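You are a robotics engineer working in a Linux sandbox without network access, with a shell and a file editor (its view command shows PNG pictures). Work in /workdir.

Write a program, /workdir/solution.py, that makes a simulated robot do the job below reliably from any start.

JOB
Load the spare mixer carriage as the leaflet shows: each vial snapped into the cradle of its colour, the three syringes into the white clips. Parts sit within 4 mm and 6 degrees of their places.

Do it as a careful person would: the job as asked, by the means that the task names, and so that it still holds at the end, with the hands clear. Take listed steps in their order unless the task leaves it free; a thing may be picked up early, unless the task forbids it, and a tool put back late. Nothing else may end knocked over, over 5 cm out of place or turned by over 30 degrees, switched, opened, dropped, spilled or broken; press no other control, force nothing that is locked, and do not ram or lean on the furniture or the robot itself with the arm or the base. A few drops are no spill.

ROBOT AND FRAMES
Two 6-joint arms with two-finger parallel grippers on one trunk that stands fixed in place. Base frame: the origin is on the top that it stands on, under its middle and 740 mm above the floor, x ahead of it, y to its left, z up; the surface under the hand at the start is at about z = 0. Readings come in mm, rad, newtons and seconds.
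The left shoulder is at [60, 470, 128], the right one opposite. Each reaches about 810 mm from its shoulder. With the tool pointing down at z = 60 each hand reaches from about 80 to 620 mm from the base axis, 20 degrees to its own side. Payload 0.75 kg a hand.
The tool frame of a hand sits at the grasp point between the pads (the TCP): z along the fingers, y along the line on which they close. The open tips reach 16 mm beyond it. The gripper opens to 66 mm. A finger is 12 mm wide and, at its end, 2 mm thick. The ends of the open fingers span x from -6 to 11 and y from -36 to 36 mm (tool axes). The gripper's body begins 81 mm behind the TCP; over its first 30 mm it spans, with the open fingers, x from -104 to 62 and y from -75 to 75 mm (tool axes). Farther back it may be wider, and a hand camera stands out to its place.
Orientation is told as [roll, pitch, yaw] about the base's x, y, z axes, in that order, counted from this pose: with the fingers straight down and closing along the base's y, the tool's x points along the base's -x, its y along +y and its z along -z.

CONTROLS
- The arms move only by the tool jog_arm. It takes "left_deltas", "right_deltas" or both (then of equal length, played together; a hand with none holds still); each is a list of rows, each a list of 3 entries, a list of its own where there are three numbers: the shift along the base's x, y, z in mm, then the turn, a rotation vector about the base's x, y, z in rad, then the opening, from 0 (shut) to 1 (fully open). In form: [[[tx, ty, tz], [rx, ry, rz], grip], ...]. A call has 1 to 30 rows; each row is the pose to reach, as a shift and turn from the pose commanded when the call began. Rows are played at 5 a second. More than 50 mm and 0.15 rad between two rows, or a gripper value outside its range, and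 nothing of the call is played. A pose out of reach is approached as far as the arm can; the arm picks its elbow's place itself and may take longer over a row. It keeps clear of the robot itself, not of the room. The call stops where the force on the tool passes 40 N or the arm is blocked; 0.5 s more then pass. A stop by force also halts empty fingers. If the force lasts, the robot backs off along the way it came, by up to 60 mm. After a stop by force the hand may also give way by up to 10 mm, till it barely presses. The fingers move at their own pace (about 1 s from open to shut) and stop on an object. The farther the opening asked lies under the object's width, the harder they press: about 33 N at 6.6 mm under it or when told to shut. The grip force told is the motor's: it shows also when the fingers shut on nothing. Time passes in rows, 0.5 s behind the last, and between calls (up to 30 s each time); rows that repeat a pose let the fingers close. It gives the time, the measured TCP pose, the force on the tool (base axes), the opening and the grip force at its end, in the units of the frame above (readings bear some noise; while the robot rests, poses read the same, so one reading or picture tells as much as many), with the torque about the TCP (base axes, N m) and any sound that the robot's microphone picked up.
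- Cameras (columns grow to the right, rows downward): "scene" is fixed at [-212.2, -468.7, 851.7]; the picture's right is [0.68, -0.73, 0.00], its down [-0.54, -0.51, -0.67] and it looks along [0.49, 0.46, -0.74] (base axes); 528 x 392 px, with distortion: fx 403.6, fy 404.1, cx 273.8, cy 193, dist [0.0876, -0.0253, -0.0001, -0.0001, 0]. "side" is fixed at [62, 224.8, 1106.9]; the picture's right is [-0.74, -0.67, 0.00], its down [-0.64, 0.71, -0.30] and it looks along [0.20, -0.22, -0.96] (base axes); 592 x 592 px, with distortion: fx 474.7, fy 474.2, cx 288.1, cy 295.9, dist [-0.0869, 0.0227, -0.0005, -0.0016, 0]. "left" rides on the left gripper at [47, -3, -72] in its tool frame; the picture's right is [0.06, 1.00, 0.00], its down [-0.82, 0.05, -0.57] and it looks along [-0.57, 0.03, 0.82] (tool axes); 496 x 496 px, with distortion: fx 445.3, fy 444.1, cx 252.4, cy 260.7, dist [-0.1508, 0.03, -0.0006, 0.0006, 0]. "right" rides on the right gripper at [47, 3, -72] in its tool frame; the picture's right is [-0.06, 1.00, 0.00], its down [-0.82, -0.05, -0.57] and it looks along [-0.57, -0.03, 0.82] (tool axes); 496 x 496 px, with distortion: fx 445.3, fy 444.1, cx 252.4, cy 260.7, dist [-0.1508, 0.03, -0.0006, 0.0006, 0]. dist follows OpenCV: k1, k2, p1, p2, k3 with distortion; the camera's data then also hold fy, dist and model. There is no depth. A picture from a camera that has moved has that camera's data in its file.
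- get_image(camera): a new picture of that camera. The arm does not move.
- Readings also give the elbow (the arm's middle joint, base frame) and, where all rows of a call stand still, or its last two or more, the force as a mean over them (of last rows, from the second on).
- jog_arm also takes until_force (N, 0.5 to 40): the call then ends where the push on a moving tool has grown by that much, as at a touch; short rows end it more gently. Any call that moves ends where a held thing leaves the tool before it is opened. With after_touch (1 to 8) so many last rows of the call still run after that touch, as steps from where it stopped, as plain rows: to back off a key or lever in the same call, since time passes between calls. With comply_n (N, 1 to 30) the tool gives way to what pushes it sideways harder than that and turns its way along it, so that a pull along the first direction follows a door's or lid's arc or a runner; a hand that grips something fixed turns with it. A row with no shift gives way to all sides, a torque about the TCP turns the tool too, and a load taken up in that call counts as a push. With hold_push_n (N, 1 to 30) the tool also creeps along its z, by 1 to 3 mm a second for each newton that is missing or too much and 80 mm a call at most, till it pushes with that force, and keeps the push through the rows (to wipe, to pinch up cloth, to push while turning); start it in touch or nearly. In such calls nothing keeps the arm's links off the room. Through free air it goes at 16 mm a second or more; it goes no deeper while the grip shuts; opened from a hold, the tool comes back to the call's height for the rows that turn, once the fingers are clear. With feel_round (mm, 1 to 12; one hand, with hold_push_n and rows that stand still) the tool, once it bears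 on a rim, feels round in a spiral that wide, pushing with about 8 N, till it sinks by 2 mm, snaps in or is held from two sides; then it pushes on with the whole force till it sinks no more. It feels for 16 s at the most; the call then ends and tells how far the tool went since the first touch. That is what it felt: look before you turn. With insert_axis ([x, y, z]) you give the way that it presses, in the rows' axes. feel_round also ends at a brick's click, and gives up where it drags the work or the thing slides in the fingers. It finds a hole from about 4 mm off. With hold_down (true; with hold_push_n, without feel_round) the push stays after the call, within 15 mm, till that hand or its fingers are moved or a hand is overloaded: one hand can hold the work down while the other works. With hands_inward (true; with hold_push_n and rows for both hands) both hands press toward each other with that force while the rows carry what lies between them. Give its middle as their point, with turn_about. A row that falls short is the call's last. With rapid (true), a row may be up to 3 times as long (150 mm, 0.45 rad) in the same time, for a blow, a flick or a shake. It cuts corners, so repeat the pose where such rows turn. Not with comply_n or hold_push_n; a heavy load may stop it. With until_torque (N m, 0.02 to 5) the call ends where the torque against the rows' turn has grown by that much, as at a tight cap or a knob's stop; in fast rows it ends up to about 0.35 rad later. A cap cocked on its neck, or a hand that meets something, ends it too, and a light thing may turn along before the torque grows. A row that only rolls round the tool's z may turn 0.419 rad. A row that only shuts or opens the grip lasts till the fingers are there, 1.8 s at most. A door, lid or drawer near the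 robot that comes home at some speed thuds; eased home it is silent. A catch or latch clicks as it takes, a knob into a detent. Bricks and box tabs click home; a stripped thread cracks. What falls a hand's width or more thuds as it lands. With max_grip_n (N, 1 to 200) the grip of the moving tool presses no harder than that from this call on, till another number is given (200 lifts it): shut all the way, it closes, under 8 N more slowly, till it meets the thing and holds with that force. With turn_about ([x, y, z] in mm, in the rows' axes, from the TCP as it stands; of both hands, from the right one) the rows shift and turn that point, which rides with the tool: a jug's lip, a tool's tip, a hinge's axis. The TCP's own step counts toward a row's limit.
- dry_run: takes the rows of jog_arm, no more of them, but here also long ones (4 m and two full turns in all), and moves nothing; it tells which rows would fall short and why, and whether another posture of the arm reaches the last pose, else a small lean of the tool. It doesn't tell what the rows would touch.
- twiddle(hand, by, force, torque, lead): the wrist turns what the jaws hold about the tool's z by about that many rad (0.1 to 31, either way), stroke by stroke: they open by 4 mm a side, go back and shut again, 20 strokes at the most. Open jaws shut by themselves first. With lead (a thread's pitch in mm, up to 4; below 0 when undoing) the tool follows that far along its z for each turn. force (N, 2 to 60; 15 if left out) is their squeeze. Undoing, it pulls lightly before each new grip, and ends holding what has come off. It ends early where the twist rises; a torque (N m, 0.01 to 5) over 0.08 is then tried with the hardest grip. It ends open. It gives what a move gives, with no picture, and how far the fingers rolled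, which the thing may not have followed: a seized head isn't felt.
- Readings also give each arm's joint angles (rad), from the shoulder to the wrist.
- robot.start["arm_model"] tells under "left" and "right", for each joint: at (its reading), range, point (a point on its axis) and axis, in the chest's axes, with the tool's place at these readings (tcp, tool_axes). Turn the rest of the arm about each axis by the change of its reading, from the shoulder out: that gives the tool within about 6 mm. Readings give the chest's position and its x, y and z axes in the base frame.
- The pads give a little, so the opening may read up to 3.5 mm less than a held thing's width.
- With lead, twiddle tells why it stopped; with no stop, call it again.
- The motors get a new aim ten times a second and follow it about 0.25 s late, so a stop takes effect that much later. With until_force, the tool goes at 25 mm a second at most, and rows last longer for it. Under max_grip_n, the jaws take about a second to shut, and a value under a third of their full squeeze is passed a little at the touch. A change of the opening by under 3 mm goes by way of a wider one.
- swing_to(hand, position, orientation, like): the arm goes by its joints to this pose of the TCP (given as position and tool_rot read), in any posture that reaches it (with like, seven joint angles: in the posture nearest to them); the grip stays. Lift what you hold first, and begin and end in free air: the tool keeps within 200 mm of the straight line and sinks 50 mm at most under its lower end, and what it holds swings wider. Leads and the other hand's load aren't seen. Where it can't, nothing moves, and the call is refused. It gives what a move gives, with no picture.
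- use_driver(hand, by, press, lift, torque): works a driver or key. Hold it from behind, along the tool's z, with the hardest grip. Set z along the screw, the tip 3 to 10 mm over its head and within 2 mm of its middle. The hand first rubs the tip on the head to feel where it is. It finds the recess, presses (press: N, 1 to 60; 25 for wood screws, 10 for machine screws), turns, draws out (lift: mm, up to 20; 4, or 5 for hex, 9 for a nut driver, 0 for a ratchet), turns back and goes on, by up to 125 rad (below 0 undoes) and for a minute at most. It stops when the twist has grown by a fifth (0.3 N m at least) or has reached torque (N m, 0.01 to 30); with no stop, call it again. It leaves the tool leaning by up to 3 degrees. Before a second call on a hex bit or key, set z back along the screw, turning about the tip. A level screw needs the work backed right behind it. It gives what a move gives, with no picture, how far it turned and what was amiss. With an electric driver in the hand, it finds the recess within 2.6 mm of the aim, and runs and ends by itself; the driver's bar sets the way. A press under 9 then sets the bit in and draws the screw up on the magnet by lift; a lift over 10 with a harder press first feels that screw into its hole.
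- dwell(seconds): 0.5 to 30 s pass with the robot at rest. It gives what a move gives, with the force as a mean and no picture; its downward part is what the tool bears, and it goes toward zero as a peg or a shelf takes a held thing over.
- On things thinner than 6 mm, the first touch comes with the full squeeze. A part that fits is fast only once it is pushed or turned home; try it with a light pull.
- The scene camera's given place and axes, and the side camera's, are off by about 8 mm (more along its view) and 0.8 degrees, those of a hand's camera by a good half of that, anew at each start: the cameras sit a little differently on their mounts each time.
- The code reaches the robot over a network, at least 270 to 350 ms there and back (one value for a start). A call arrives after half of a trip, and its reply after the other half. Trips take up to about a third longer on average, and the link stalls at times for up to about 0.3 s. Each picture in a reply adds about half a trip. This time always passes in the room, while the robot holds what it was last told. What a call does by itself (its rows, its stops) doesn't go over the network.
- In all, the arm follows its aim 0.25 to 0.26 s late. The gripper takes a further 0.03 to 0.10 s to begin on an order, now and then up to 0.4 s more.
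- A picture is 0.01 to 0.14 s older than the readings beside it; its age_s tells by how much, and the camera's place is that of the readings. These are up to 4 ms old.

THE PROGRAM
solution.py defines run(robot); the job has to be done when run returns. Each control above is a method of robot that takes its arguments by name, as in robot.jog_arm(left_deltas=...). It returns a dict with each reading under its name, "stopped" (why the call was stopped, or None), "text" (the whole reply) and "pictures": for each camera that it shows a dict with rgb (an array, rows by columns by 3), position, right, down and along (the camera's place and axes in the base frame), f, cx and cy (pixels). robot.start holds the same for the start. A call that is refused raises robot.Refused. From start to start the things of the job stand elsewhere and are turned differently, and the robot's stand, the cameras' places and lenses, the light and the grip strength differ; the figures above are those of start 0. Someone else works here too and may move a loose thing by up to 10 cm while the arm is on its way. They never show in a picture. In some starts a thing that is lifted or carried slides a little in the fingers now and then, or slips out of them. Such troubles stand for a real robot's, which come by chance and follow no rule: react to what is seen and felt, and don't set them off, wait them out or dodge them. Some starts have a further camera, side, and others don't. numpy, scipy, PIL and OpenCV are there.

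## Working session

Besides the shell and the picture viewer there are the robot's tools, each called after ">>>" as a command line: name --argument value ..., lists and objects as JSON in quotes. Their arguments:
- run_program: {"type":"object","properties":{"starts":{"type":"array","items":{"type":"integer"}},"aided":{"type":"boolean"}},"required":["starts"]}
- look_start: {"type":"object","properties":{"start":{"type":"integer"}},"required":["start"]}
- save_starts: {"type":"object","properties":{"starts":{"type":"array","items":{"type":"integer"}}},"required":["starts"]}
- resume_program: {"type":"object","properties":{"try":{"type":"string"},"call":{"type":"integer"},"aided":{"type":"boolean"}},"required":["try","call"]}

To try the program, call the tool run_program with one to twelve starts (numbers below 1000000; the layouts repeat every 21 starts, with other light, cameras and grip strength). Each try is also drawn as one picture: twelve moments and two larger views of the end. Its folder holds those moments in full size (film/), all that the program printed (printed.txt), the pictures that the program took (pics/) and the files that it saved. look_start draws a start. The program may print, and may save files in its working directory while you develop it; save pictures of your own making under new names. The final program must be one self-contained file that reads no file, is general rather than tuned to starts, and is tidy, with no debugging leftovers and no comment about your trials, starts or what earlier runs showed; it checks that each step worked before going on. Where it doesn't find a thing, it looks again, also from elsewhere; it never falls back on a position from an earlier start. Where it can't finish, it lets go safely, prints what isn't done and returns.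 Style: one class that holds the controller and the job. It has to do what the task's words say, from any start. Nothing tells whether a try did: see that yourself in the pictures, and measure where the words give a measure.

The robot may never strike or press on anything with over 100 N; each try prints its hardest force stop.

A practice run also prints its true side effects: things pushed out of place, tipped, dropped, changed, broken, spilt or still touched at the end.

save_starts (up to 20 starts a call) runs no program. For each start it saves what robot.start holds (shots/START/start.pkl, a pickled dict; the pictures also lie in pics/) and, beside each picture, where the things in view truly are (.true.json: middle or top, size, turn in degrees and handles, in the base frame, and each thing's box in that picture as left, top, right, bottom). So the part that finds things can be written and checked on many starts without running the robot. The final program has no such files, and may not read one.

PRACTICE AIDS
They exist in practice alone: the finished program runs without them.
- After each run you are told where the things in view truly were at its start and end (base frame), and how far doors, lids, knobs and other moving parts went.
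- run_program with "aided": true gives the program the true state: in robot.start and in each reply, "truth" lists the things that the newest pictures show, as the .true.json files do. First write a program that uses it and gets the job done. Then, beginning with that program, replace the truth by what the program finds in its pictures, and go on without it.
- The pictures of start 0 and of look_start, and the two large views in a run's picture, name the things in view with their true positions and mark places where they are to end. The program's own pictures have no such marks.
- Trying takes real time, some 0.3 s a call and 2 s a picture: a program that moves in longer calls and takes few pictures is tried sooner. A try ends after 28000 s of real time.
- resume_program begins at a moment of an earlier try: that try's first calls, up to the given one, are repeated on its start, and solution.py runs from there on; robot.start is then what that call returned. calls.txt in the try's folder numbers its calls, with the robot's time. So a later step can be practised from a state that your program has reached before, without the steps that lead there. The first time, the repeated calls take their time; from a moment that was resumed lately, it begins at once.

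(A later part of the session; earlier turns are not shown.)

View /workdir/runs/028_start55/film.png

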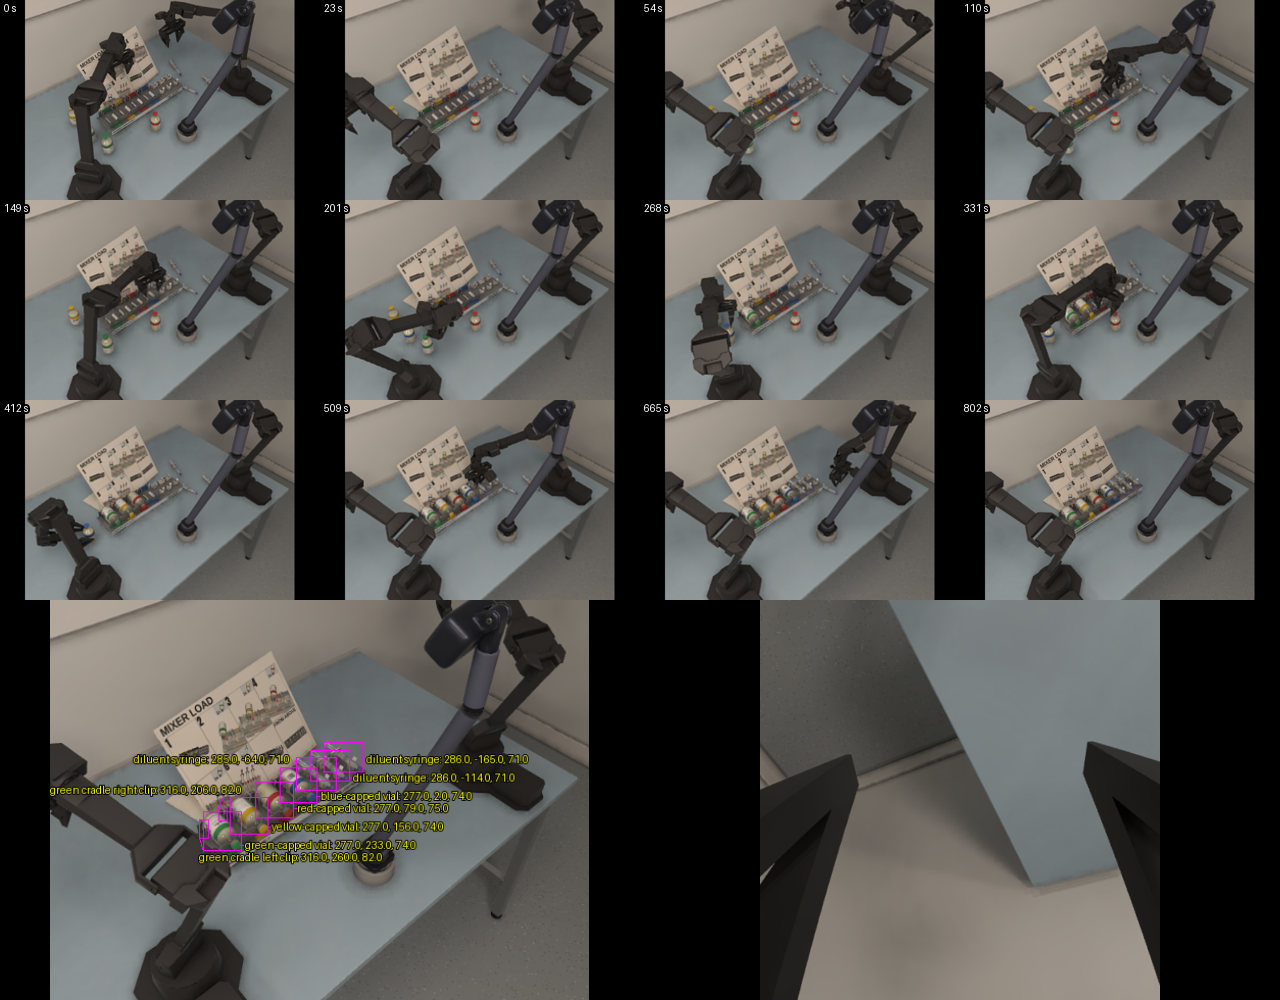

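```bash
cd /workdir; sed -n 1,620p solution.py
```

```text
"""Load the mixer carriage: each vial into the cradle of its colour, then the three syringes into the clips.

The hand cameras find the things by fitting edge models of them, and the arms are calibrated on the carriage. Each part
is measured before it is taken, in the hand, and in its seat; one that slides or falls is found and taken again.

Lengths are in mm and angles in rad. Poses are 4 x 4 frames, in the base frame unless named otherwise.
"""
from functools import partial
from itertools import combinations, product
from types import SimpleNamespace as Bag

import cv2
import numpy as np
from scipy.optimize import least_squares
from scipy.spatial.transform import Rotation

DEG = np.pi / 180
X, Y, Z = 0, 1, 2


# ---------------------------------------------------------------- frames

def rot(vector):
    return cv2.Rodrigues(np.array(vector, float))[0]


def rotvec(matrix):
    return Rotation.from_matrix(matrix).as_rotvec()


def frame(origin=(0, 0, 0), axes=np.eye(3)):
    origin = np.asarray(origin, float)
    T = np.zeros(origin.shape[:-1] + (4, 4)) + np.eye(4)
    T[..., :3, :3], T[..., :3, 3] = axes, origin
    return T


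def spin(axis, angle):
    """Turn about a coordinate axis; an array of angles gives an array of frames."""
    T = np.zeros(np.shape(angle) + (4, 4)) + np.eye(4)
    i, j = (axis + 1) % 3, (axis + 2) % 3
    T[..., i, i] = T[..., j, j] = np.cos(angle)
    T[..., j, i], T[..., i, j] = np.sin(angle), -np.sin(angle)
    return T


def inv(T):
    return frame(-T[:3, :3].T @ T[:3, 3], T[:3, :3].T)


def apply(T, points):
    points = np.asarray(points, float)
    if T.ndim == 2:
        return points @ T[:3, :3].T + T[:3, 3]
    return points @ T[:, :3, :3].transpose(0, 2, 1) + T[:, None, :3, 3]


def step(vector):
    """The frame for a shift and a rotation vector; unstep is the reverse."""
    return frame(vector[:3], rot(vector[3:]))


def unstep(T):
    return np.r_[T[:3, 3], rotvec(T[:3, :3])]


def raised(T, height):
    return frame((0, 0, height)) @ T


def length(vector):
    return np.linalg.norm(vector, axis=-1)


def unit(vector):
    vector = np.asarray(vector, float)
    return vector / (length(vector)[..., None] + 1e-12)


def difference(A, B):
    """The shift and the turn from one pose to another, with each degree counted as a millimetre."""
    return unstep(inv(A) @ B) / (1, 1, 1, DEG, DEG, DEG)


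def apart(A, B):
    return length(difference(A, B))


def along(origin, axis):
    """Frame with its z on the axis and its x as far downward as that allows."""
    z = unit(axis)
    y = unit(np.cross(z, (0, 0, -1) if abs(z[2]) < .99 else (1, 0, 0)))
    return frame(origin, np.c_[np.cross(y, z), y, z])


def spread(shift, turn):
    """Covariance of a pose in its own axes, from standard deviations in mm and degrees."""
    return np.diag(np.r_[np.ones(3) * shift, np.ones(3) * turn * DEG] ** 2)


def carry_over(cov, T):
    """Covariance of the pose P @ T, given that of P."""
    back = T[:3, :3].T
    A = np.block([[back, back @ np.cross(np.eye(3), T[:3, 3]).T], [np.zeros((3, 3)), back]])
    return A @ cov @ A.T


# ---------------------------------------------------------------- arms

JOINT_LOW = np.array([-3.0, -1.76, .3, -3.0, .25, -3.02])
JOINT_HIGH = np.array([3.0, 1.18, 3.05, 3.0, 2.16, 3.02])
FRICTION = np.array([.33, .5, .55, .2, .2, .35]) * DEG
SOFTNESS = np.array([.13, .14, .125, .3, .3, .3]) * DEG       # give per N m
FULL_GAP = 66.0
PAD_X = 3.5                                                   # middle of the pads along the tool's x

# Balls (x, y, z, radius) that cover a finger (y counted from its pad), the hand and the links.
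FINGER_BALLS = np.array([(x, y, z, r) for xs, y, z, r in (
    ((1, 7), 1, 12.6, 2), ((-1, 8), 3.5, 5, 3.5), ((-3, 8), 6.5, -5, 5.5), ((-5, 9), 10, -17, 7.5),
    ((-9, 11), 13.5, -32, 10), ((-13, 16), 16, -48, 12), ((-8, 10), 16, -62, 12)) for x in xs], float)
HAND_BALLS = np.array([(x, y, -84, 17) for x in (-8, 10) for y in (-60, -36, -12, 12, 36, 60)] + [
    (52, 0, -79, 13), (32, 0, -84, 8), (-84, 0, -112, 32), (-45, 0, -120, 22),
    (0, 0, -115, 36), (0, 0, -155, 38), (0, 0, -200, 45)], float)
FOREARM_BALLS = np.c_[np.zeros((6, 2)), (0, 60, 110, 160, 205, 250), (55, 38, 36, 38, 40, 42)]
UPPER_ARM_BALLS = np.c_[np.zeros((6, 2)), (0, 70, 130, 180, 230, 290), (65, 45, 36, 36, 40, 55)]


def links(side, q):
    """Frames of the upper arm, the forearm and the tool; side is -1 for the left arm and 1 for the right."""
    upper = frame((60, -470 * side, 128)) @ spin(Z, side * q[..., 0]) @ spin(Y, q[..., 1])
    fore = upper @ frame((59.55, 0, 300)) @ spin(Y, q[..., 2])
    wrist = fore @ frame((0, 0, 300)) @ spin(Z, side * q[..., 3]) @ spin(Y, q[..., 4]) @ spin(Z, side * q[..., 5])
    return upper, fore, wrist @ frame((0, 0, 199.8))


def solve_joints(side, tool):
    """Joint angles for tool poses, elbow up and wrist bent forward; NaN where out of reach."""
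    wrist = tool[..., :3, 3] - 199.8 * tool[..., :3, 2] - (60, -470 * side, 128)
    heading, far, upper = np.arctan2(wrist[..., 1], wrist[..., 0]), length(wrist), np.hypot(59.55, 300)
    lean = np.arctan2(length(wrist[..., :2]), wrist[..., 2])
    with np.errstate(invalid="ignore"):
        shoulder = lean - np.arccos((upper ** 2 + far ** 2 - 300 ** 2) / (2 * upper * far)) - np.arctan2(59.55, 300)
        fore = lean + np.arccos((300 ** 2 + far ** 2 - upper ** 2) / (600 * far))
    M = spin(Y, -fore) @ spin(Z, -heading) @ tool
    return np.stack([side * heading, shoulder, fore - shoulder, side * np.arctan2(M[..., 1, 2], M[..., 0, 2]),
                     np.arccos(np.clip(M[..., 2, 2], -1, 1)), side * np.arctan2(M[..., 2, 1], -M[..., 2, 0])], -1)


def load_torques(side, q, force, gravity=9.81):
    """Joint torques (N m) from a force (N) at the TCP and from the arm's own masses."""
    def energy(q):
        upper, fore, tool = links(side, q)
        masses = .8 * upper @ (40, 0, 204, 1) + 1.2 * fore @ (0, 0, 165, 1) + .75 * tool @ (-10, 0, -120, 1)
        return (gravity * masses[..., 2] - tool[..., :3, 3] @ force) / 1000
    return (energy(q)[..., None] - energy(q[..., None, :] + 1e-4 * np.eye(6))) / 1e-4


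def nominal_mount(side):
    """The hand camera in the tool frame, as drawn."""
    return frame((47.43, 2.8 * side, -71.6)) @ spin(Z, 3.44 * DEG * side) @ spin(Y, -35.08 * DEG) @ spin(Z, 90 * DEG)


def hand_balls(gap):
    finger = FINGER_BALLS + (0, gap / 2, 0, 0)
    return np.r_[finger, finger * (1, -1, 1, 1), HAND_BALLS]


def placed(T, balls):
    centres = apply(T, balls[:, :3])
    return np.concatenate([centres, np.broadcast_to(balls[:, 3:], centres.shape[:-1] + (1,))], -1)


def ball_gap(a, b):
    """Least distance between two sets of balls, for each posture."""
    squares = (a[..., :3] ** 2).sum(-1)[:, :, None] + (b[..., :3] ** 2).sum(-1)[:, None]
    distances = np.sqrt(np.maximum(squares - 2 * a[..., :3] @ b[..., :3].transpose(0, 2, 1), 0))
    return (distances - a[:, :, None, 3] - b[:, None, :, 3]).min((1, 2))


# ---------------------------------------------------------------- solids

def block(T, low, high):
    low, high = np.array(low, float), np.array(high, float)
    return Bag(into=inv(T @ frame((low + high) / 2)), half=(high - low) / 2)


def rod(T, radius, start, end):
    return Bag(into=inv(T @ frame((0, 0, (start + end) / 2))), half=np.array([radius, (end - start) / 2]))


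def distance_to(solid, points):
    """Signed distance of points from a block or a rod."""
    x, y, z = np.abs(solid.into[:3, :3] @ points.reshape(-1, 3).T + solid.into[:3, 3:])
    over = np.array([np.hypot(x, y), z] if len(solid.half) == 2 else [x, y, z]) - solid.half[:, None]
    return (np.sqrt((np.maximum(over, 0) ** 2).sum(0)) + np.minimum(over.max(0), 0)).reshape(points.shape[:-1])


TABLE = block(frame(), (-2000, -2000, -500), (2000, 2000, 0))
LOOSE_LAYER = block(frame(), (-2000, -2000, -500), (2000, 2000, 100))     # where a part may be unnoticed
UNSEEN = block(frame(), (200, -2000, -500), (2000, 2000, 230))            # kept off till the table has been seen
ROBOT_BODY = [rod(frame(), 57, -50, 60), rod(along((0, 0, 0), (-159, 0, 555)), 42, 0, 760)] + [
    rod(frame((60, y, 0)), radius, -50, top) for y in (470, -470) for radius, top in ((118, 45), (106, 85))]


# ---------------------------------------------------------------- what the things look like

COLOURS = ("green", "yellow", "red", "blue")                  # in the leaflet's order
CRADLE_Y = {colour: -77.0 * i for i, colour in enumerate(COLOURS)}
CLIP_Y = (-297.0, -347.0, -397.0)
LEAFLET_LEAN = 27 * DEG
TAG = (-88.4, 50.6)                                           # x and z of the flat colour tags


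def outline(points, colour="", closed=True, pitch=2.0):
    """Edge samples (point, direction, colour) along a polygon."""
    points, samples = np.array(points, float), []
    for a, b in zip(points, np.roll(points, -1, 0) if closed else points[1:]):
        span = length(b - a)
        n = max(1, int(span / (pitch if span < 80 else 5)))
        samples += [(a + (b - a) * (i + 1) / (n + 1), (b - a) / span, colour) for i in range(n)]
    return samples


def strand(points, colour="", pitch=2.0):
    return outline(points, colour, False, pitch)


def flat(x0, x1, y0, y1, z, colour=""):
    return outline([(x0, y0, z), (x1, y0, z), (x1, y1, z), (x0, y1, z)], colour)


def ring(z, radius, colour=""):
    angles = np.linspace(0, 2 * np.pi, int(24 + 2 * radius), endpoint=False)
    return [((radius * np.cos(a), radius * np.sin(a), z), (-np.sin(a), np.cos(a), 0), colour) for a in angles]


def packed(samples):
    return tuple(np.array(column) for column in zip(*samples))


def carriage_model():
    """The carriage. Its origin is on the table under the middle of the green cradle's wire clips."""
    edges = strand([(20.3, -268, 50), (20.3, -422.6, 50), (-95.7, -422.6, 50), (-95.7, 51.2, 50), (20.3, 51.2, 50)])
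    walls = [(-95.7, -422.6, 20, 20.3, 51.2, 49.5), (15.6, -266, 50, 20.4, 35, 79), (-80, -267, 50, -77.2, 36, 61.4)]
    walls += [(-80, y0, 50, -77.2, y1, 83)
              for y0, y1 in ((13, 36), (-64, -13), (-141, -90), (-218, -167), (-267, -244))]
    fittings, spots = [], []
    for colour, y in CRADLE_Y.items():
        edges += flat(-95.6, -81.2, y - 22, y + 22, 50.6, colour) + flat(15.6, 20.4, y - 21.9, y + 21.9, 79.9, colour)
        spots += [((x, y + d, z), colour) for x, z in ((-91, 50), (-86, 50), (18, 79)) for d in (-16, -6, 6, 16)]
        for x in (15.6, 20.4):
            tag = [(x, y - 21.9, 79.9), (x, y - 21.9, 57.9), (x, y + 21.9, 57.9), (x, y + 21.9, 79.9)]
            edges += strand(tag, colour)
        for x in (-80.1, -77.2):
            edges += strand([(x, y - 12.7, 77), (x, y - 12.7, 61.5), (x, y + 12.7, 61.5), (x, y + 12.7, 77)])
            edges += strand([(x, y + 17, 83.5), (x, y + 32, 83.5)]) + strand([(x, y - 17, 83.5), (x, y - 32, 83.5)])
        for s in (-1, 1):
            foot, ridge, back = y + s * 12.1, y + s * 20.45, y + s * 23.1
            edges += outline([(-54.2, foot, 49.8), (-14.1, foot, 49.8), (-14.1, ridge, 58.1), (-54.2, ridge, 58.1)])
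            edges += strand([(-54.2, back, 57.6), (-14.1, back, 57.6)])
            fittings += [(-10, y + s * 26 - 5, 50, 10, y + s * 26 + 5, 102), (-54, ridge - 3, 50, -14, ridge + 3, 58)]
    for y in CLIP_Y:
        edges += flat(-70.15, -56, y - 6, y + 6, 62.4)
        walls.append((-70, y - 6, 50, -56, y + 6, 62))
        for s in (-1, 1):
            knee, lip = y + s * 7, y + s * 14.4
            edges += outline([(-69.2, knee, 76.8), (-69.2, lip, 83.9), (-56.9, lip, 83.9), (-56.9, knee, 76.8)])
            walls.append((-69, y + s * 10 - 2, 50, -57, y + s * 10 + 2, 77))
            fittings.append((-69, y + s * 11 - 4, 50, -57, y + s * 11 + 4, 84))
        for x0, x1 in ((-10.7, -5.55), (1.0, 6.15)):
            walls.append((x0, y - 15, 50, x1, y + 15, 62))
            for s in (-1, 1):
                inner, outer = y + s * 11.5, y + s * 15
                walls.append((x0, y + s * 12.2 - 2.8, 50, x1, y + s * 12.2 + 2.8, 73.5))
                edges += strand([(x0, outer, 73.8), (x1, outer, 73.8)])
                for x in (x0, x1):
                    edges += strand([(x, inner, 73.8), (x, outer, 73.8), (x, outer, 57)])
            for x in (x0, x1):
                edges += strand([(x, y - 8.9, 62.5), (x, y + 8.9, 62.5)])
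    return Bag(edges=packed(edges), walls=np.array(walls, float), spots=packed(spots),
               boxes=[(-100, -424, -50, 22, 53, 51)] + walls + fittings,
               hull=[(-100, -424, -50, 22, 53, 51), (-81, -413, -50, 21, 37, 84), (-10, -262, -50, 10, 31, 102)])


def part_shape(profile, edges, rods, **figures):
    """A turned part with its z towards the coloured head; profile rows are (z, radius, colour from there on)."""
    sides = [(z0 + (z1 - z0) * t, r0 + (r1 - r0) * t, (r1 - r0) / (z1 - z0), colour)
             for (z0, r0, colour), (z1, r1, _) in zip(profile, profile[1:]) if z1 - z0 > 1
             for t in np.linspace(0, 1, max(3, int((z1 - z0) / 1.5) + 2))[1:-1]]
    balls = [(0, 0, z, r * 1.08) for r, a, b in rods
             for z in np.linspace(min(a + .6 * r, (a + b) / 2), max(b - .6 * r, (a + b) / 2),
                                  int((b - a) / (r + 3)) + 1)]
    return Bag(profile=np.array([row[:2] for row in profile], float).T, sides=packed(sides), edges=packed(edges),
               rods=rods, balls=np.array(balls), **figures)


def grasp(z, lean, depth=0.0, roll=0.0, cost=0.0, turn=0.0):
    """The tool in a part's frame: pads at z, wrist leaning towards the head, the axis depth beyond the TCP."""
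    axes = spin(Z, roll * DEG) @ spin(Y, (90 + lean) * DEG) @ spin(Z, turn * DEG)
    return Bag(pose=frame((0, 0, z)) @ axes @ frame((-PAD_X, 0, -depth)), cost=cost, z=z)


CARRIAGE = carriage_model()

# A part's figures: head and mark are the places along z of its painted end and of its largest painted patch. With one
# of the grasps it can be seated, with one of the rough grasps only moved. way_in lists waypoints into the seat as
# (short of it, above it); push is the force that takes it home, aimed so far beyond the seat. Within its tolerance of
# the seat it counts as seated.
# The vial's origin is 45 mm above its bottom.
VIAL = part_shape(
    profile=[(-45, 22, ""), (-44, 24.5, ""), (6.35, 24.5, "own"), (22.15, 24.5, ""), (27, 24.35, ""), (32, 23.4, ""),
             (36, 20, ""), (39, 15.9, ""), (43, 8.9, ""), (54.5, 8.2, ""), (54.6, 10.6, ""), (62.7, 10.6, ""),
             (62.8, 11.4, "own"), (66, 11.4, "")],
    edges=ring(-34.75, 24.5) + ring(6.35, 24.5, "own") + ring(22.15, 24.5, "own") + ring(54.6, 10.6)
    + ring(62.8, 11.4, "own") + ring(66, 11.4, "own"),
    rods=[(24.5, -45, 36), (12, 36, 66)], radius=24.5, head=65.0, head_size=11.8, foot=44.5, weight=1.3,
    mark=14.25, mark_size=15.0, mark_bulge=19.0, roll_freedom=.003,
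    grasps=[grasp(0, 28, 4), grasp(0, 35, 4, cost=1), grasp(4, 20, 4, cost=3), grasp(-2, 45, 4, cost=6)],
< truncated lines 320-330 >
    edges=ring(-43.8, 8.4) + ring(-41.4, 8.4) + ring(87.8, 5.5, "own") + ring(100.9, 3.5, "own")
    + outline([(x, y, -1.25) for x, y in FLANGE], pitch=1) + outline([(x, y, 1.25) for x, y in FLANGE], pitch=1),
    rods=[(8.5, -44, 101), (15.5, -1.5, 1.5)], radius=8.5, head=94.3, head_size=6.8, foot=44.0, weight=.1,
    mark=94.3, mark_size=6.8, mark_bulge=0.0, roll_freedom=1.0,
    grasps=[grasp(28, lean, 8.5 + lean / 20 + abs(roll) / 7, roll, lean / 8 + abs(roll))
            for lean in (0, 15, 28) for roll in (0, -10, 10)],
    rough_grasps=[grasp(z, lean, 9 + abs(lean) / 18 + abs(roll) / 7, roll,
                        abs(lean) / 10 + abs(roll) / 2 + abs(z - 40) / 12)
                  for z in (-25, 45, 66, 94) for lean in (-25, 0, 20, 35) for roll in (0, -14, 14)]
    + [grasp(z, lean, 9 + lean / 18 + abs(roll) / 7, roll, 20 + abs(roll) / 2, turn=180)
       for z in (-25, 20) for lean in (0, 20, 35) for roll in (0, -14, 14)],
    openings=(40.0, 28.0), release=30.0,
    way_in=[(0, 17), (0, 8), (0, 0)], beyond=0.0, push=(0, 0, -6), tolerance=3.0)


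def behind_walls(eye, points, walls):
    """Which points are hidden from the eye by one of these boxes."""
    sight = eye - points
    sight = np.where(np.abs(sight) < 1e-6, 1e-6, sight)[:, None]
    a, b = (walls[:, :3] + .3 - points[:, None]) / sight, (walls[:, 3:] - .3 - points[:, None]) / sight
    return (np.maximum(np.minimum(a, b).max(2), 0) < np.minimum(np.maximum(a, b).min(2), 1)).any(1)


def carriage_edges(eye):
    """The carriage's edges that show from the eye, which is given in the carriage's frame."""
    keep = ~behind_walls(eye, CARRIAGE.edges[0], CARRIAGE.walls)
    return tuple(column[keep] for column in CARRIAGE.edges)


def part_edges(shape, colour, eye):
    """A part's contour and rims that show from the eye, which is given in the part's frame."""
    z, radius, slope, names = shape.sides
    cosine = (radius + slope * (eye[2] - z)) / (length(eye[:2]) + 1e-6)
    groups = [shape.edges]
    for s in (-1, 1):
        angle = np.arctan2(eye[1], eye[0]) + s * np.arccos(np.clip(cosine, -1, 1))
        out, real = np.c_[np.cos(angle), np.sin(angle)], np.abs(cosine) < .95
        contour, ways = np.c_[out * radius[:, None], z], unit(np.c_[out * slope[:, None], np.ones_like(z)])
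        groups.append((contour[real], ways[real], names[real]))
    points, tangents, names = (np.concatenate(column) for column in zip(*groups))
    sight = points[:, None] + unit(eye - points)[:, None] * np.geomspace(.7, 70, 16)[:, None]
    keep = (length(sight[..., :2]) > np.interp(sight[..., 2], *shape.profile, 0, 0) - .3).all(1)
    return points[keep], tangents[keep], np.where(names == "own", colour, "")[keep]


def finger_corners(gap, s):
    corners = np.array([(-20.7, 5.62, -40), (-.69, 0, 14.5), (9.06, 0, 14.6), (9.03, 1.88, 14.8), (15.9, 17.53, -20)])
    return (corners + (0, gap / 2, 0)) * (1, s, 1)


def finger_edges(gap):
    return packed(strand(finger_corners(gap, 1), pitch=1) + strand(finger_corners(gap, -1), pitch=1))


# ---------------------------------------------------------------- pictures

# Middle hue, half width of the hue range and least saturation of each paint.
PAINTS = {"green": (135, 35, .3), "yellow": (45, 15, .5), "red": (0, 17, .42),
          "blue": (217, 18, .42), "purple": (270, 24, .28)}
RIDGE_BORDER = 48


def make_view(picture, camera, gain=(1, 1, 1), carriage=None):
    rgb = cv2.GaussianBlur(np.asarray(picture["rgb"], np.float32), (0, 0), .7) * np.float32(gain)
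    return Bag(rgb=rgb, free=np.ones(rgb.shape[:2], np.uint8), paints={}, ridges={},
               into=inv(camera), eye=camera[:3, 3], carriage=carriage,
               size=np.array(rgb.shape[1::-1]), focal=np.array([picture["f"], picture.get("fy", picture["f"])]),
               centre=np.array([picture["cx"], picture["cy"]]), lens=np.array(picture.get("dist", np.zeros(5)), float))


def paint_map(view, colour):
    """For each pixel, from 0 to 1, how far it has this colour. Pale is whatever lacks the table's blue tinge."""
    if colour == "pale":
        return np.float32(cv2.blur(view.rgb[..., 0] - .96 * view.rgb[..., 2], (3, 3)) > 0)
    if colour not in view.paints:
        hue, saturation, value = cv2.split(cv2.cvtColor(view.rgb, cv2.COLOR_RGB2HSV))
        middle, half, least = PAINTS[colour]
        view.paints[colour] = (np.clip((half - np.abs((hue - middle + 180) % 360 - 180)) / 5 + .5, 0, 1)
                               * np.clip((saturation - least) / .12 + .5, 0, 1)
                               * np.clip((saturation * value - 10) / 8, 0, 1))
    return view.paints[colour]


def project(view, points):
    points = apply(view.into, points)
    depth = np.maximum(points[..., 2], 1.0)
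    x, y = points[..., 0] / depth, points[..., 1] / depth
    r = np.minimum(x * x + y * y, 1.2)
    k1, k2, p1, p2, k3 = view.lens
    bulge = 1 + r * (k1 + r * (k2 + r * k3)) + 2 * np.clip(p1 * y + p2 * x, -.01, .01)
    return np.stack([x * bulge + p2 * r, y * bulge + p1 * r], -1) * view.focal + view.centre


def rays(view, pixels):
    K = np.array([[view.focal[0], 0, view.centre[0]], [0, view.focal[1], view.centre[1]], [0, 0, 1]])
    flat_rays = cv2.undistortPoints(np.array(pixels, float).reshape(-1, 1, 2), K, view.lens).reshape(-1, 2)
    return unit(np.c_[flat_rays, np.ones(len(flat_rays))]) @ view.into[:3, :3]


def pixel_size(view, points):
    """Millimetres a pixel at these points."""
    return apply(view.into, points)[..., 2] / view.focal[0]


def at_height(view, pixel, z):
    """The point at height z that shows in this pixel."""
    ray = rays(view, pixel)[0]
    return view.eye + ray * (z - view.eye[2]) / min(ray[2], -1e-3)


def sample(image, pixels):
    pixels = np.asarray(pixels, np.float32)
    grid = pixels.reshape(len(pixels), -1, 2)
    values = cv2.remap(image, grid, None, cv2.INTER_LINEAR, borderMode=cv2.BORDER_REPLICATE)
    return values.reshape(pixels.shape[:-1] + image.shape[2:])


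def in_sight(view, points):
    """Pixels of points, and which of them show: in the picture's uncovered part, and not behind the carriage."""
    pixels = project(view, points)
    keep = (pixel_size(view, points) > .045) & (pixels > 4).all(1) & (pixels < view.size - 5).all(1)
    column, row = pixels[keep].round().astype(int).T
    keep[keep] = view.free[row, column]
    if view.carriage is not None:
        into = inv(view.carriage)
        keep &= ~behind_walls(apply(into, view.eye), apply(into, points), CARRIAGE.walls[:2])
    return pixels, keep


def cover(view, points):
    """Mark as hidden what lies behind the hull of these points."""
    points = points[pixel_size(view, points) > .034]
    if len(points) > 2:
        hull = cv2.convexHull(project(view, points).round().astype(np.int32))
        cv2.fillConvexPoly(view.free, hull, 0)
        cv2.polylines(view.free, [hull], True, 0, 9)


def blobs(view, colour):
    """Middle and area of each patch of a paint."""
    _, _, stats, middles = cv2.connectedComponentsWithStats((paint_map(view, colour) * view.free > .5).astype(np.uint8))
    return [(middle, area) for middle, area in zip(middles[1:], stats[1:, 4]) if area >= 15]


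def visible_edges(view, T, edges):
    points, ways, colours = edges(apply(inv(T), view.eye))
    seen = apply(T, points)
    pixels, keep = in_sight(view, seen)
    tangent = project(view, apply(T, points + .5 * ways)) - pixels
    keep &= length(tangent) * pixel_size(view, seen) > .12
    tangent = unit(tangent[keep])
    return points[keep], colours[keep], pixels[keep], np.c_[-tangent[:, 1], tangent[:, 0]]


def edge_offsets(view, pixels, normals, colours, reach):
    """For each edge sample, how far along its normal the picture's edge lies, and how clear that edge is."""
    s = np.arange(-reach - 3, reach + 3.01, .5)
    line = pixels[:, None] + s[:, None] * normals[:, None]
    aside = np.c_[normals[:, 1], -normals[:, 0]][:, None]
    profile = sum(sample(view.rgb, line + k * aside) for k in (-1.2, 0, 1.2)) / 3
    slope = length(profile[:, 2:] - profile[:, :-2]) / (profile[:, 1:-1].mean(2) + 60) * 100
    before, here, after, s = slope[:, 3:-5], slope[:, 4:-4], slope[:, 5:-3], s[5:-5]
    merit = ((here >= before) & (here > after)) * np.clip((here - 1.5) / (here + 4), 0, 1)
    for name in set(colours) - {""}:
        paint = sample(paint_map(view, name), line[colours == name])
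        merit[colours == name] *= 1.6 * np.abs(paint[:, 10:] - paint[:, :-10])
    best = np.arange(len(pixels)), (merit * np.exp(-.5 * (s / (.7 * reach)) ** 2)).argmax(1)
    a, b, c = before[best], here[best], after[best]
    return s[best[1]] + .5 * np.clip(.5 * (a - c) / np.minimum(a - 2 * b + c, -1e-6), -.5, .5), merit[best]


def edge_jacobian(view, T, points, normals):
    pixels = project(view, apply(T, points))
    moves = np.stack([((project(view, apply(T, points + .01 * axis)) - pixels) * normals).sum(1) / .01
                      for axis in np.eye(3)], 1)
    return np.c_[moves, np.cross(points, moves)]


def edge_evidence(view, T, edges, reach):
    points, colours, pixels, normals = visible_edges(view, T, edges)
    if len(points) < 12:
        return None
    slack = np.hypot(.6, .25 / pixel_size(view, apply(T, points)))
    offsets, merit = edge_offsets(view, pixels, normals, colours, reach)
    return offsets, merit, edge_jacobian(view, T, points, normals), slack, colours != ""


def refine(views, T, edges, prior, cov, reaches=(7, 5, 4, 3, 2, 2)):
    """Pull a model's pose T onto the pictures' edges.

    The fit tells how many edge samples agree (support), and what share they are of all and of the painted ones.
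    """
    stiffness = np.linalg.inv(cov)
    for reach in reaches:
        evidence = list(filter(None, (edge_evidence(view, T, edges, reach) for view in views)))
        if not evidence:
            return None
        offsets, merit, J, slack, painted = (np.concatenate(column) for column in zip(*evidence))
        away, change = unstep(inv(prior) @ T), np.zeros(6)
        for scale in (1.0, .6, .4):
            weight = merit / (1 + ((offsets - J @ change) / (scale * reach)) ** 2) ** 2
            info = J.T @ (J * weight[:, None])
            change = np.linalg.solve(info + stiffness, J.T @ (weight * offsets) - stiffness @ away)
        T = T @ step(change)
    agree, away = merit * np.exp(-.5 * ((offsets - J @ change) / slack) ** 2), unstep(inv(prior) @ T)
    return Bag(pose=T, info=info, support=agree.sum(), worth=agree.sum() - away @ stiffness @ away,
               share=agree.mean(), painted=(agree[painted].sum() + 14 * agree.mean()) / (painted.sum() + 14))


def best_fit(fits):
    return max(filter(None, fits), key=lambda fit: fit.worth, default=None)


def ridge_maps(view, colour):
    """Half-size maps of the picture's edges, one for each of eight directions."""
    if colour not in view.ridges:
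        if colour:
            grey = cv2.GaussianBlur(paint_map(view, colour), (0, 0), .8) * 40
        else:
            grey = np.log(view.rgb.mean(2) + 60) * 173
        gx, gy = cv2.Sobel(grey, cv2.CV_32F, 1, 0) / 8, cv2.Sobel(grey, cv2.CV_32F, 0, 1) / 8
        size, angle = np.hypot(gx, gy), np.arctan2(gy, gx)
        crest = size > .7 * cv2.dilate(size, np.ones((3, 3)))
        size = np.clip((size - 1.5) / (size + 4), 0, 1) * crest * view.free * (2 if colour else 1)
        view.ridges[colour] = []
        for k in range(8):
            ridge = cv2.dilate(size * cv2.pow(np.cos(angle - k * np.pi / 8), 8), np.ones((3, 3)))
            ridge = cv2.resize(ridge, None, fx=.5, fy=.5, interpolation=cv2.INTER_AREA)
            view.ridges[colour].append(np.pad(cv2.GaussianBlur(ridge, (0, 0), 1.0), RIDGE_BORDER))
    return view.ridges[colour]


def shift_scores(view, pixels, normals, colours, radius):
    """How well these edge samples match the picture, for each shift of up to radius pixels."""
    pad = int(radius) // 2 + 1
    bins = np.round(np.arctan2(normals[:, 1], normals[:, 0]) / np.pi * 8).astype(int) % 8
    total = np.zeros((2 * pad + 1,) * 2, np.float32)
    for (u, v), k, colour in zip(np.round(pixels / 2 - .25).astype(int) + RIDGE_BORDER, bins, colours):
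        total += ridge_maps(view, colour)[k][v - pad:v + pad + 1, u - pad:u + pad + 1]
    return total


def locate(view, prior, cov, edges, radius, guesses=None, tries=3):
    """Search the picture for a model within radius pixels of each guess, and refine the best matches."""
    found = []
    for T in guesses or [prior]:
        points, colours, pixels, normals = visible_edges(view, T, edges)
        if len(points) >= 12:
            axis = unit(apply(T, points.mean(0)) - view.eye)
            score = shift_scores(view, pixels, normals, colours, radius)
            for v, u in np.argwhere((score == cv2.dilate(score, np.ones((5, 5)))) & (score > .7 * score.max())):
                found.append((score[v, u], 2.0 * (np.array([u, v]) - len(score) // 2), T, axis, points))
    starts = []
    for _, shift, T, axis, points in sorted(found, key=lambda match: -match[0])[:40]:
        swing = rot(np.cross(axis, rays(view, project(view, view.eye + axis * 100) + shift)[0]))
        T = frame(view.eye, swing) @ frame(-view.eye) @ T
        pixels = project(view, apply(T, points))
        if len(starts) < tries and all(length(project(view, apply(S, points)) - pixels).mean() > 5 for S in starts):
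            starts.append(T)
    return best_fit(refine([view], T, edges, prior, cov) for T in starts + [prior])


def locate_closely(view, prior, cov, edges, radius):
    """Locate a model, and try it nearer and farther too, since a first match often has the wrong size."""
    fit = locate(view, prior, cov, edges, radius)
    points = visible_edges(view, fit.pose, edges)[0] if fit else []
    if len(points):
        sight = apply(fit.pose, points.mean(0)) - view.eye
        starts = [frame(sight * k) @ fit.pose for k in (-.1, -.06, -.03, 0, .03, .07)]
        fit = best_fit([fit] + [refine([view], T, edges, prior, cov, (12, 9, 7, 5, 4, 3, 2)) for T in starts])
    return fit


# ---------------------------------------------------------------- finding things

def gaze(target, distance, heading, pitch):
    """Camera poses that look at the target from that distance, along that heading and that far downward."""
    facing = frame(target) @ spin(Z, heading) @ spin(Y, np.pi / 2 + pitch) @ spin(Z, np.pi / 2)
    return facing @ frame(np.multiply.outer(distance, (0, 0, -1)))


def guess_carriage(view):
    """The carriage's rough pose from two of its colour tags, or None."""
    tags = [(colour, at_height(view, pixel, TAG[1]))
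            for colour in COLOURS for pixel, area in blobs(view, colour) if area > 100]
    spots, colours = CARRIAGE.spots
    best, most = None, 11
    for (first, a), (second, b) in combinations(tags, 2):
        span = CRADLE_Y[first] - CRADLE_Y[second]
        if span and abs(length(a - b) / span - 1) < .2:
            T = (frame((a + b) / 2) @ spin(Z, np.arctan2(b[0] - a[0], a[1] - b[1]))
```

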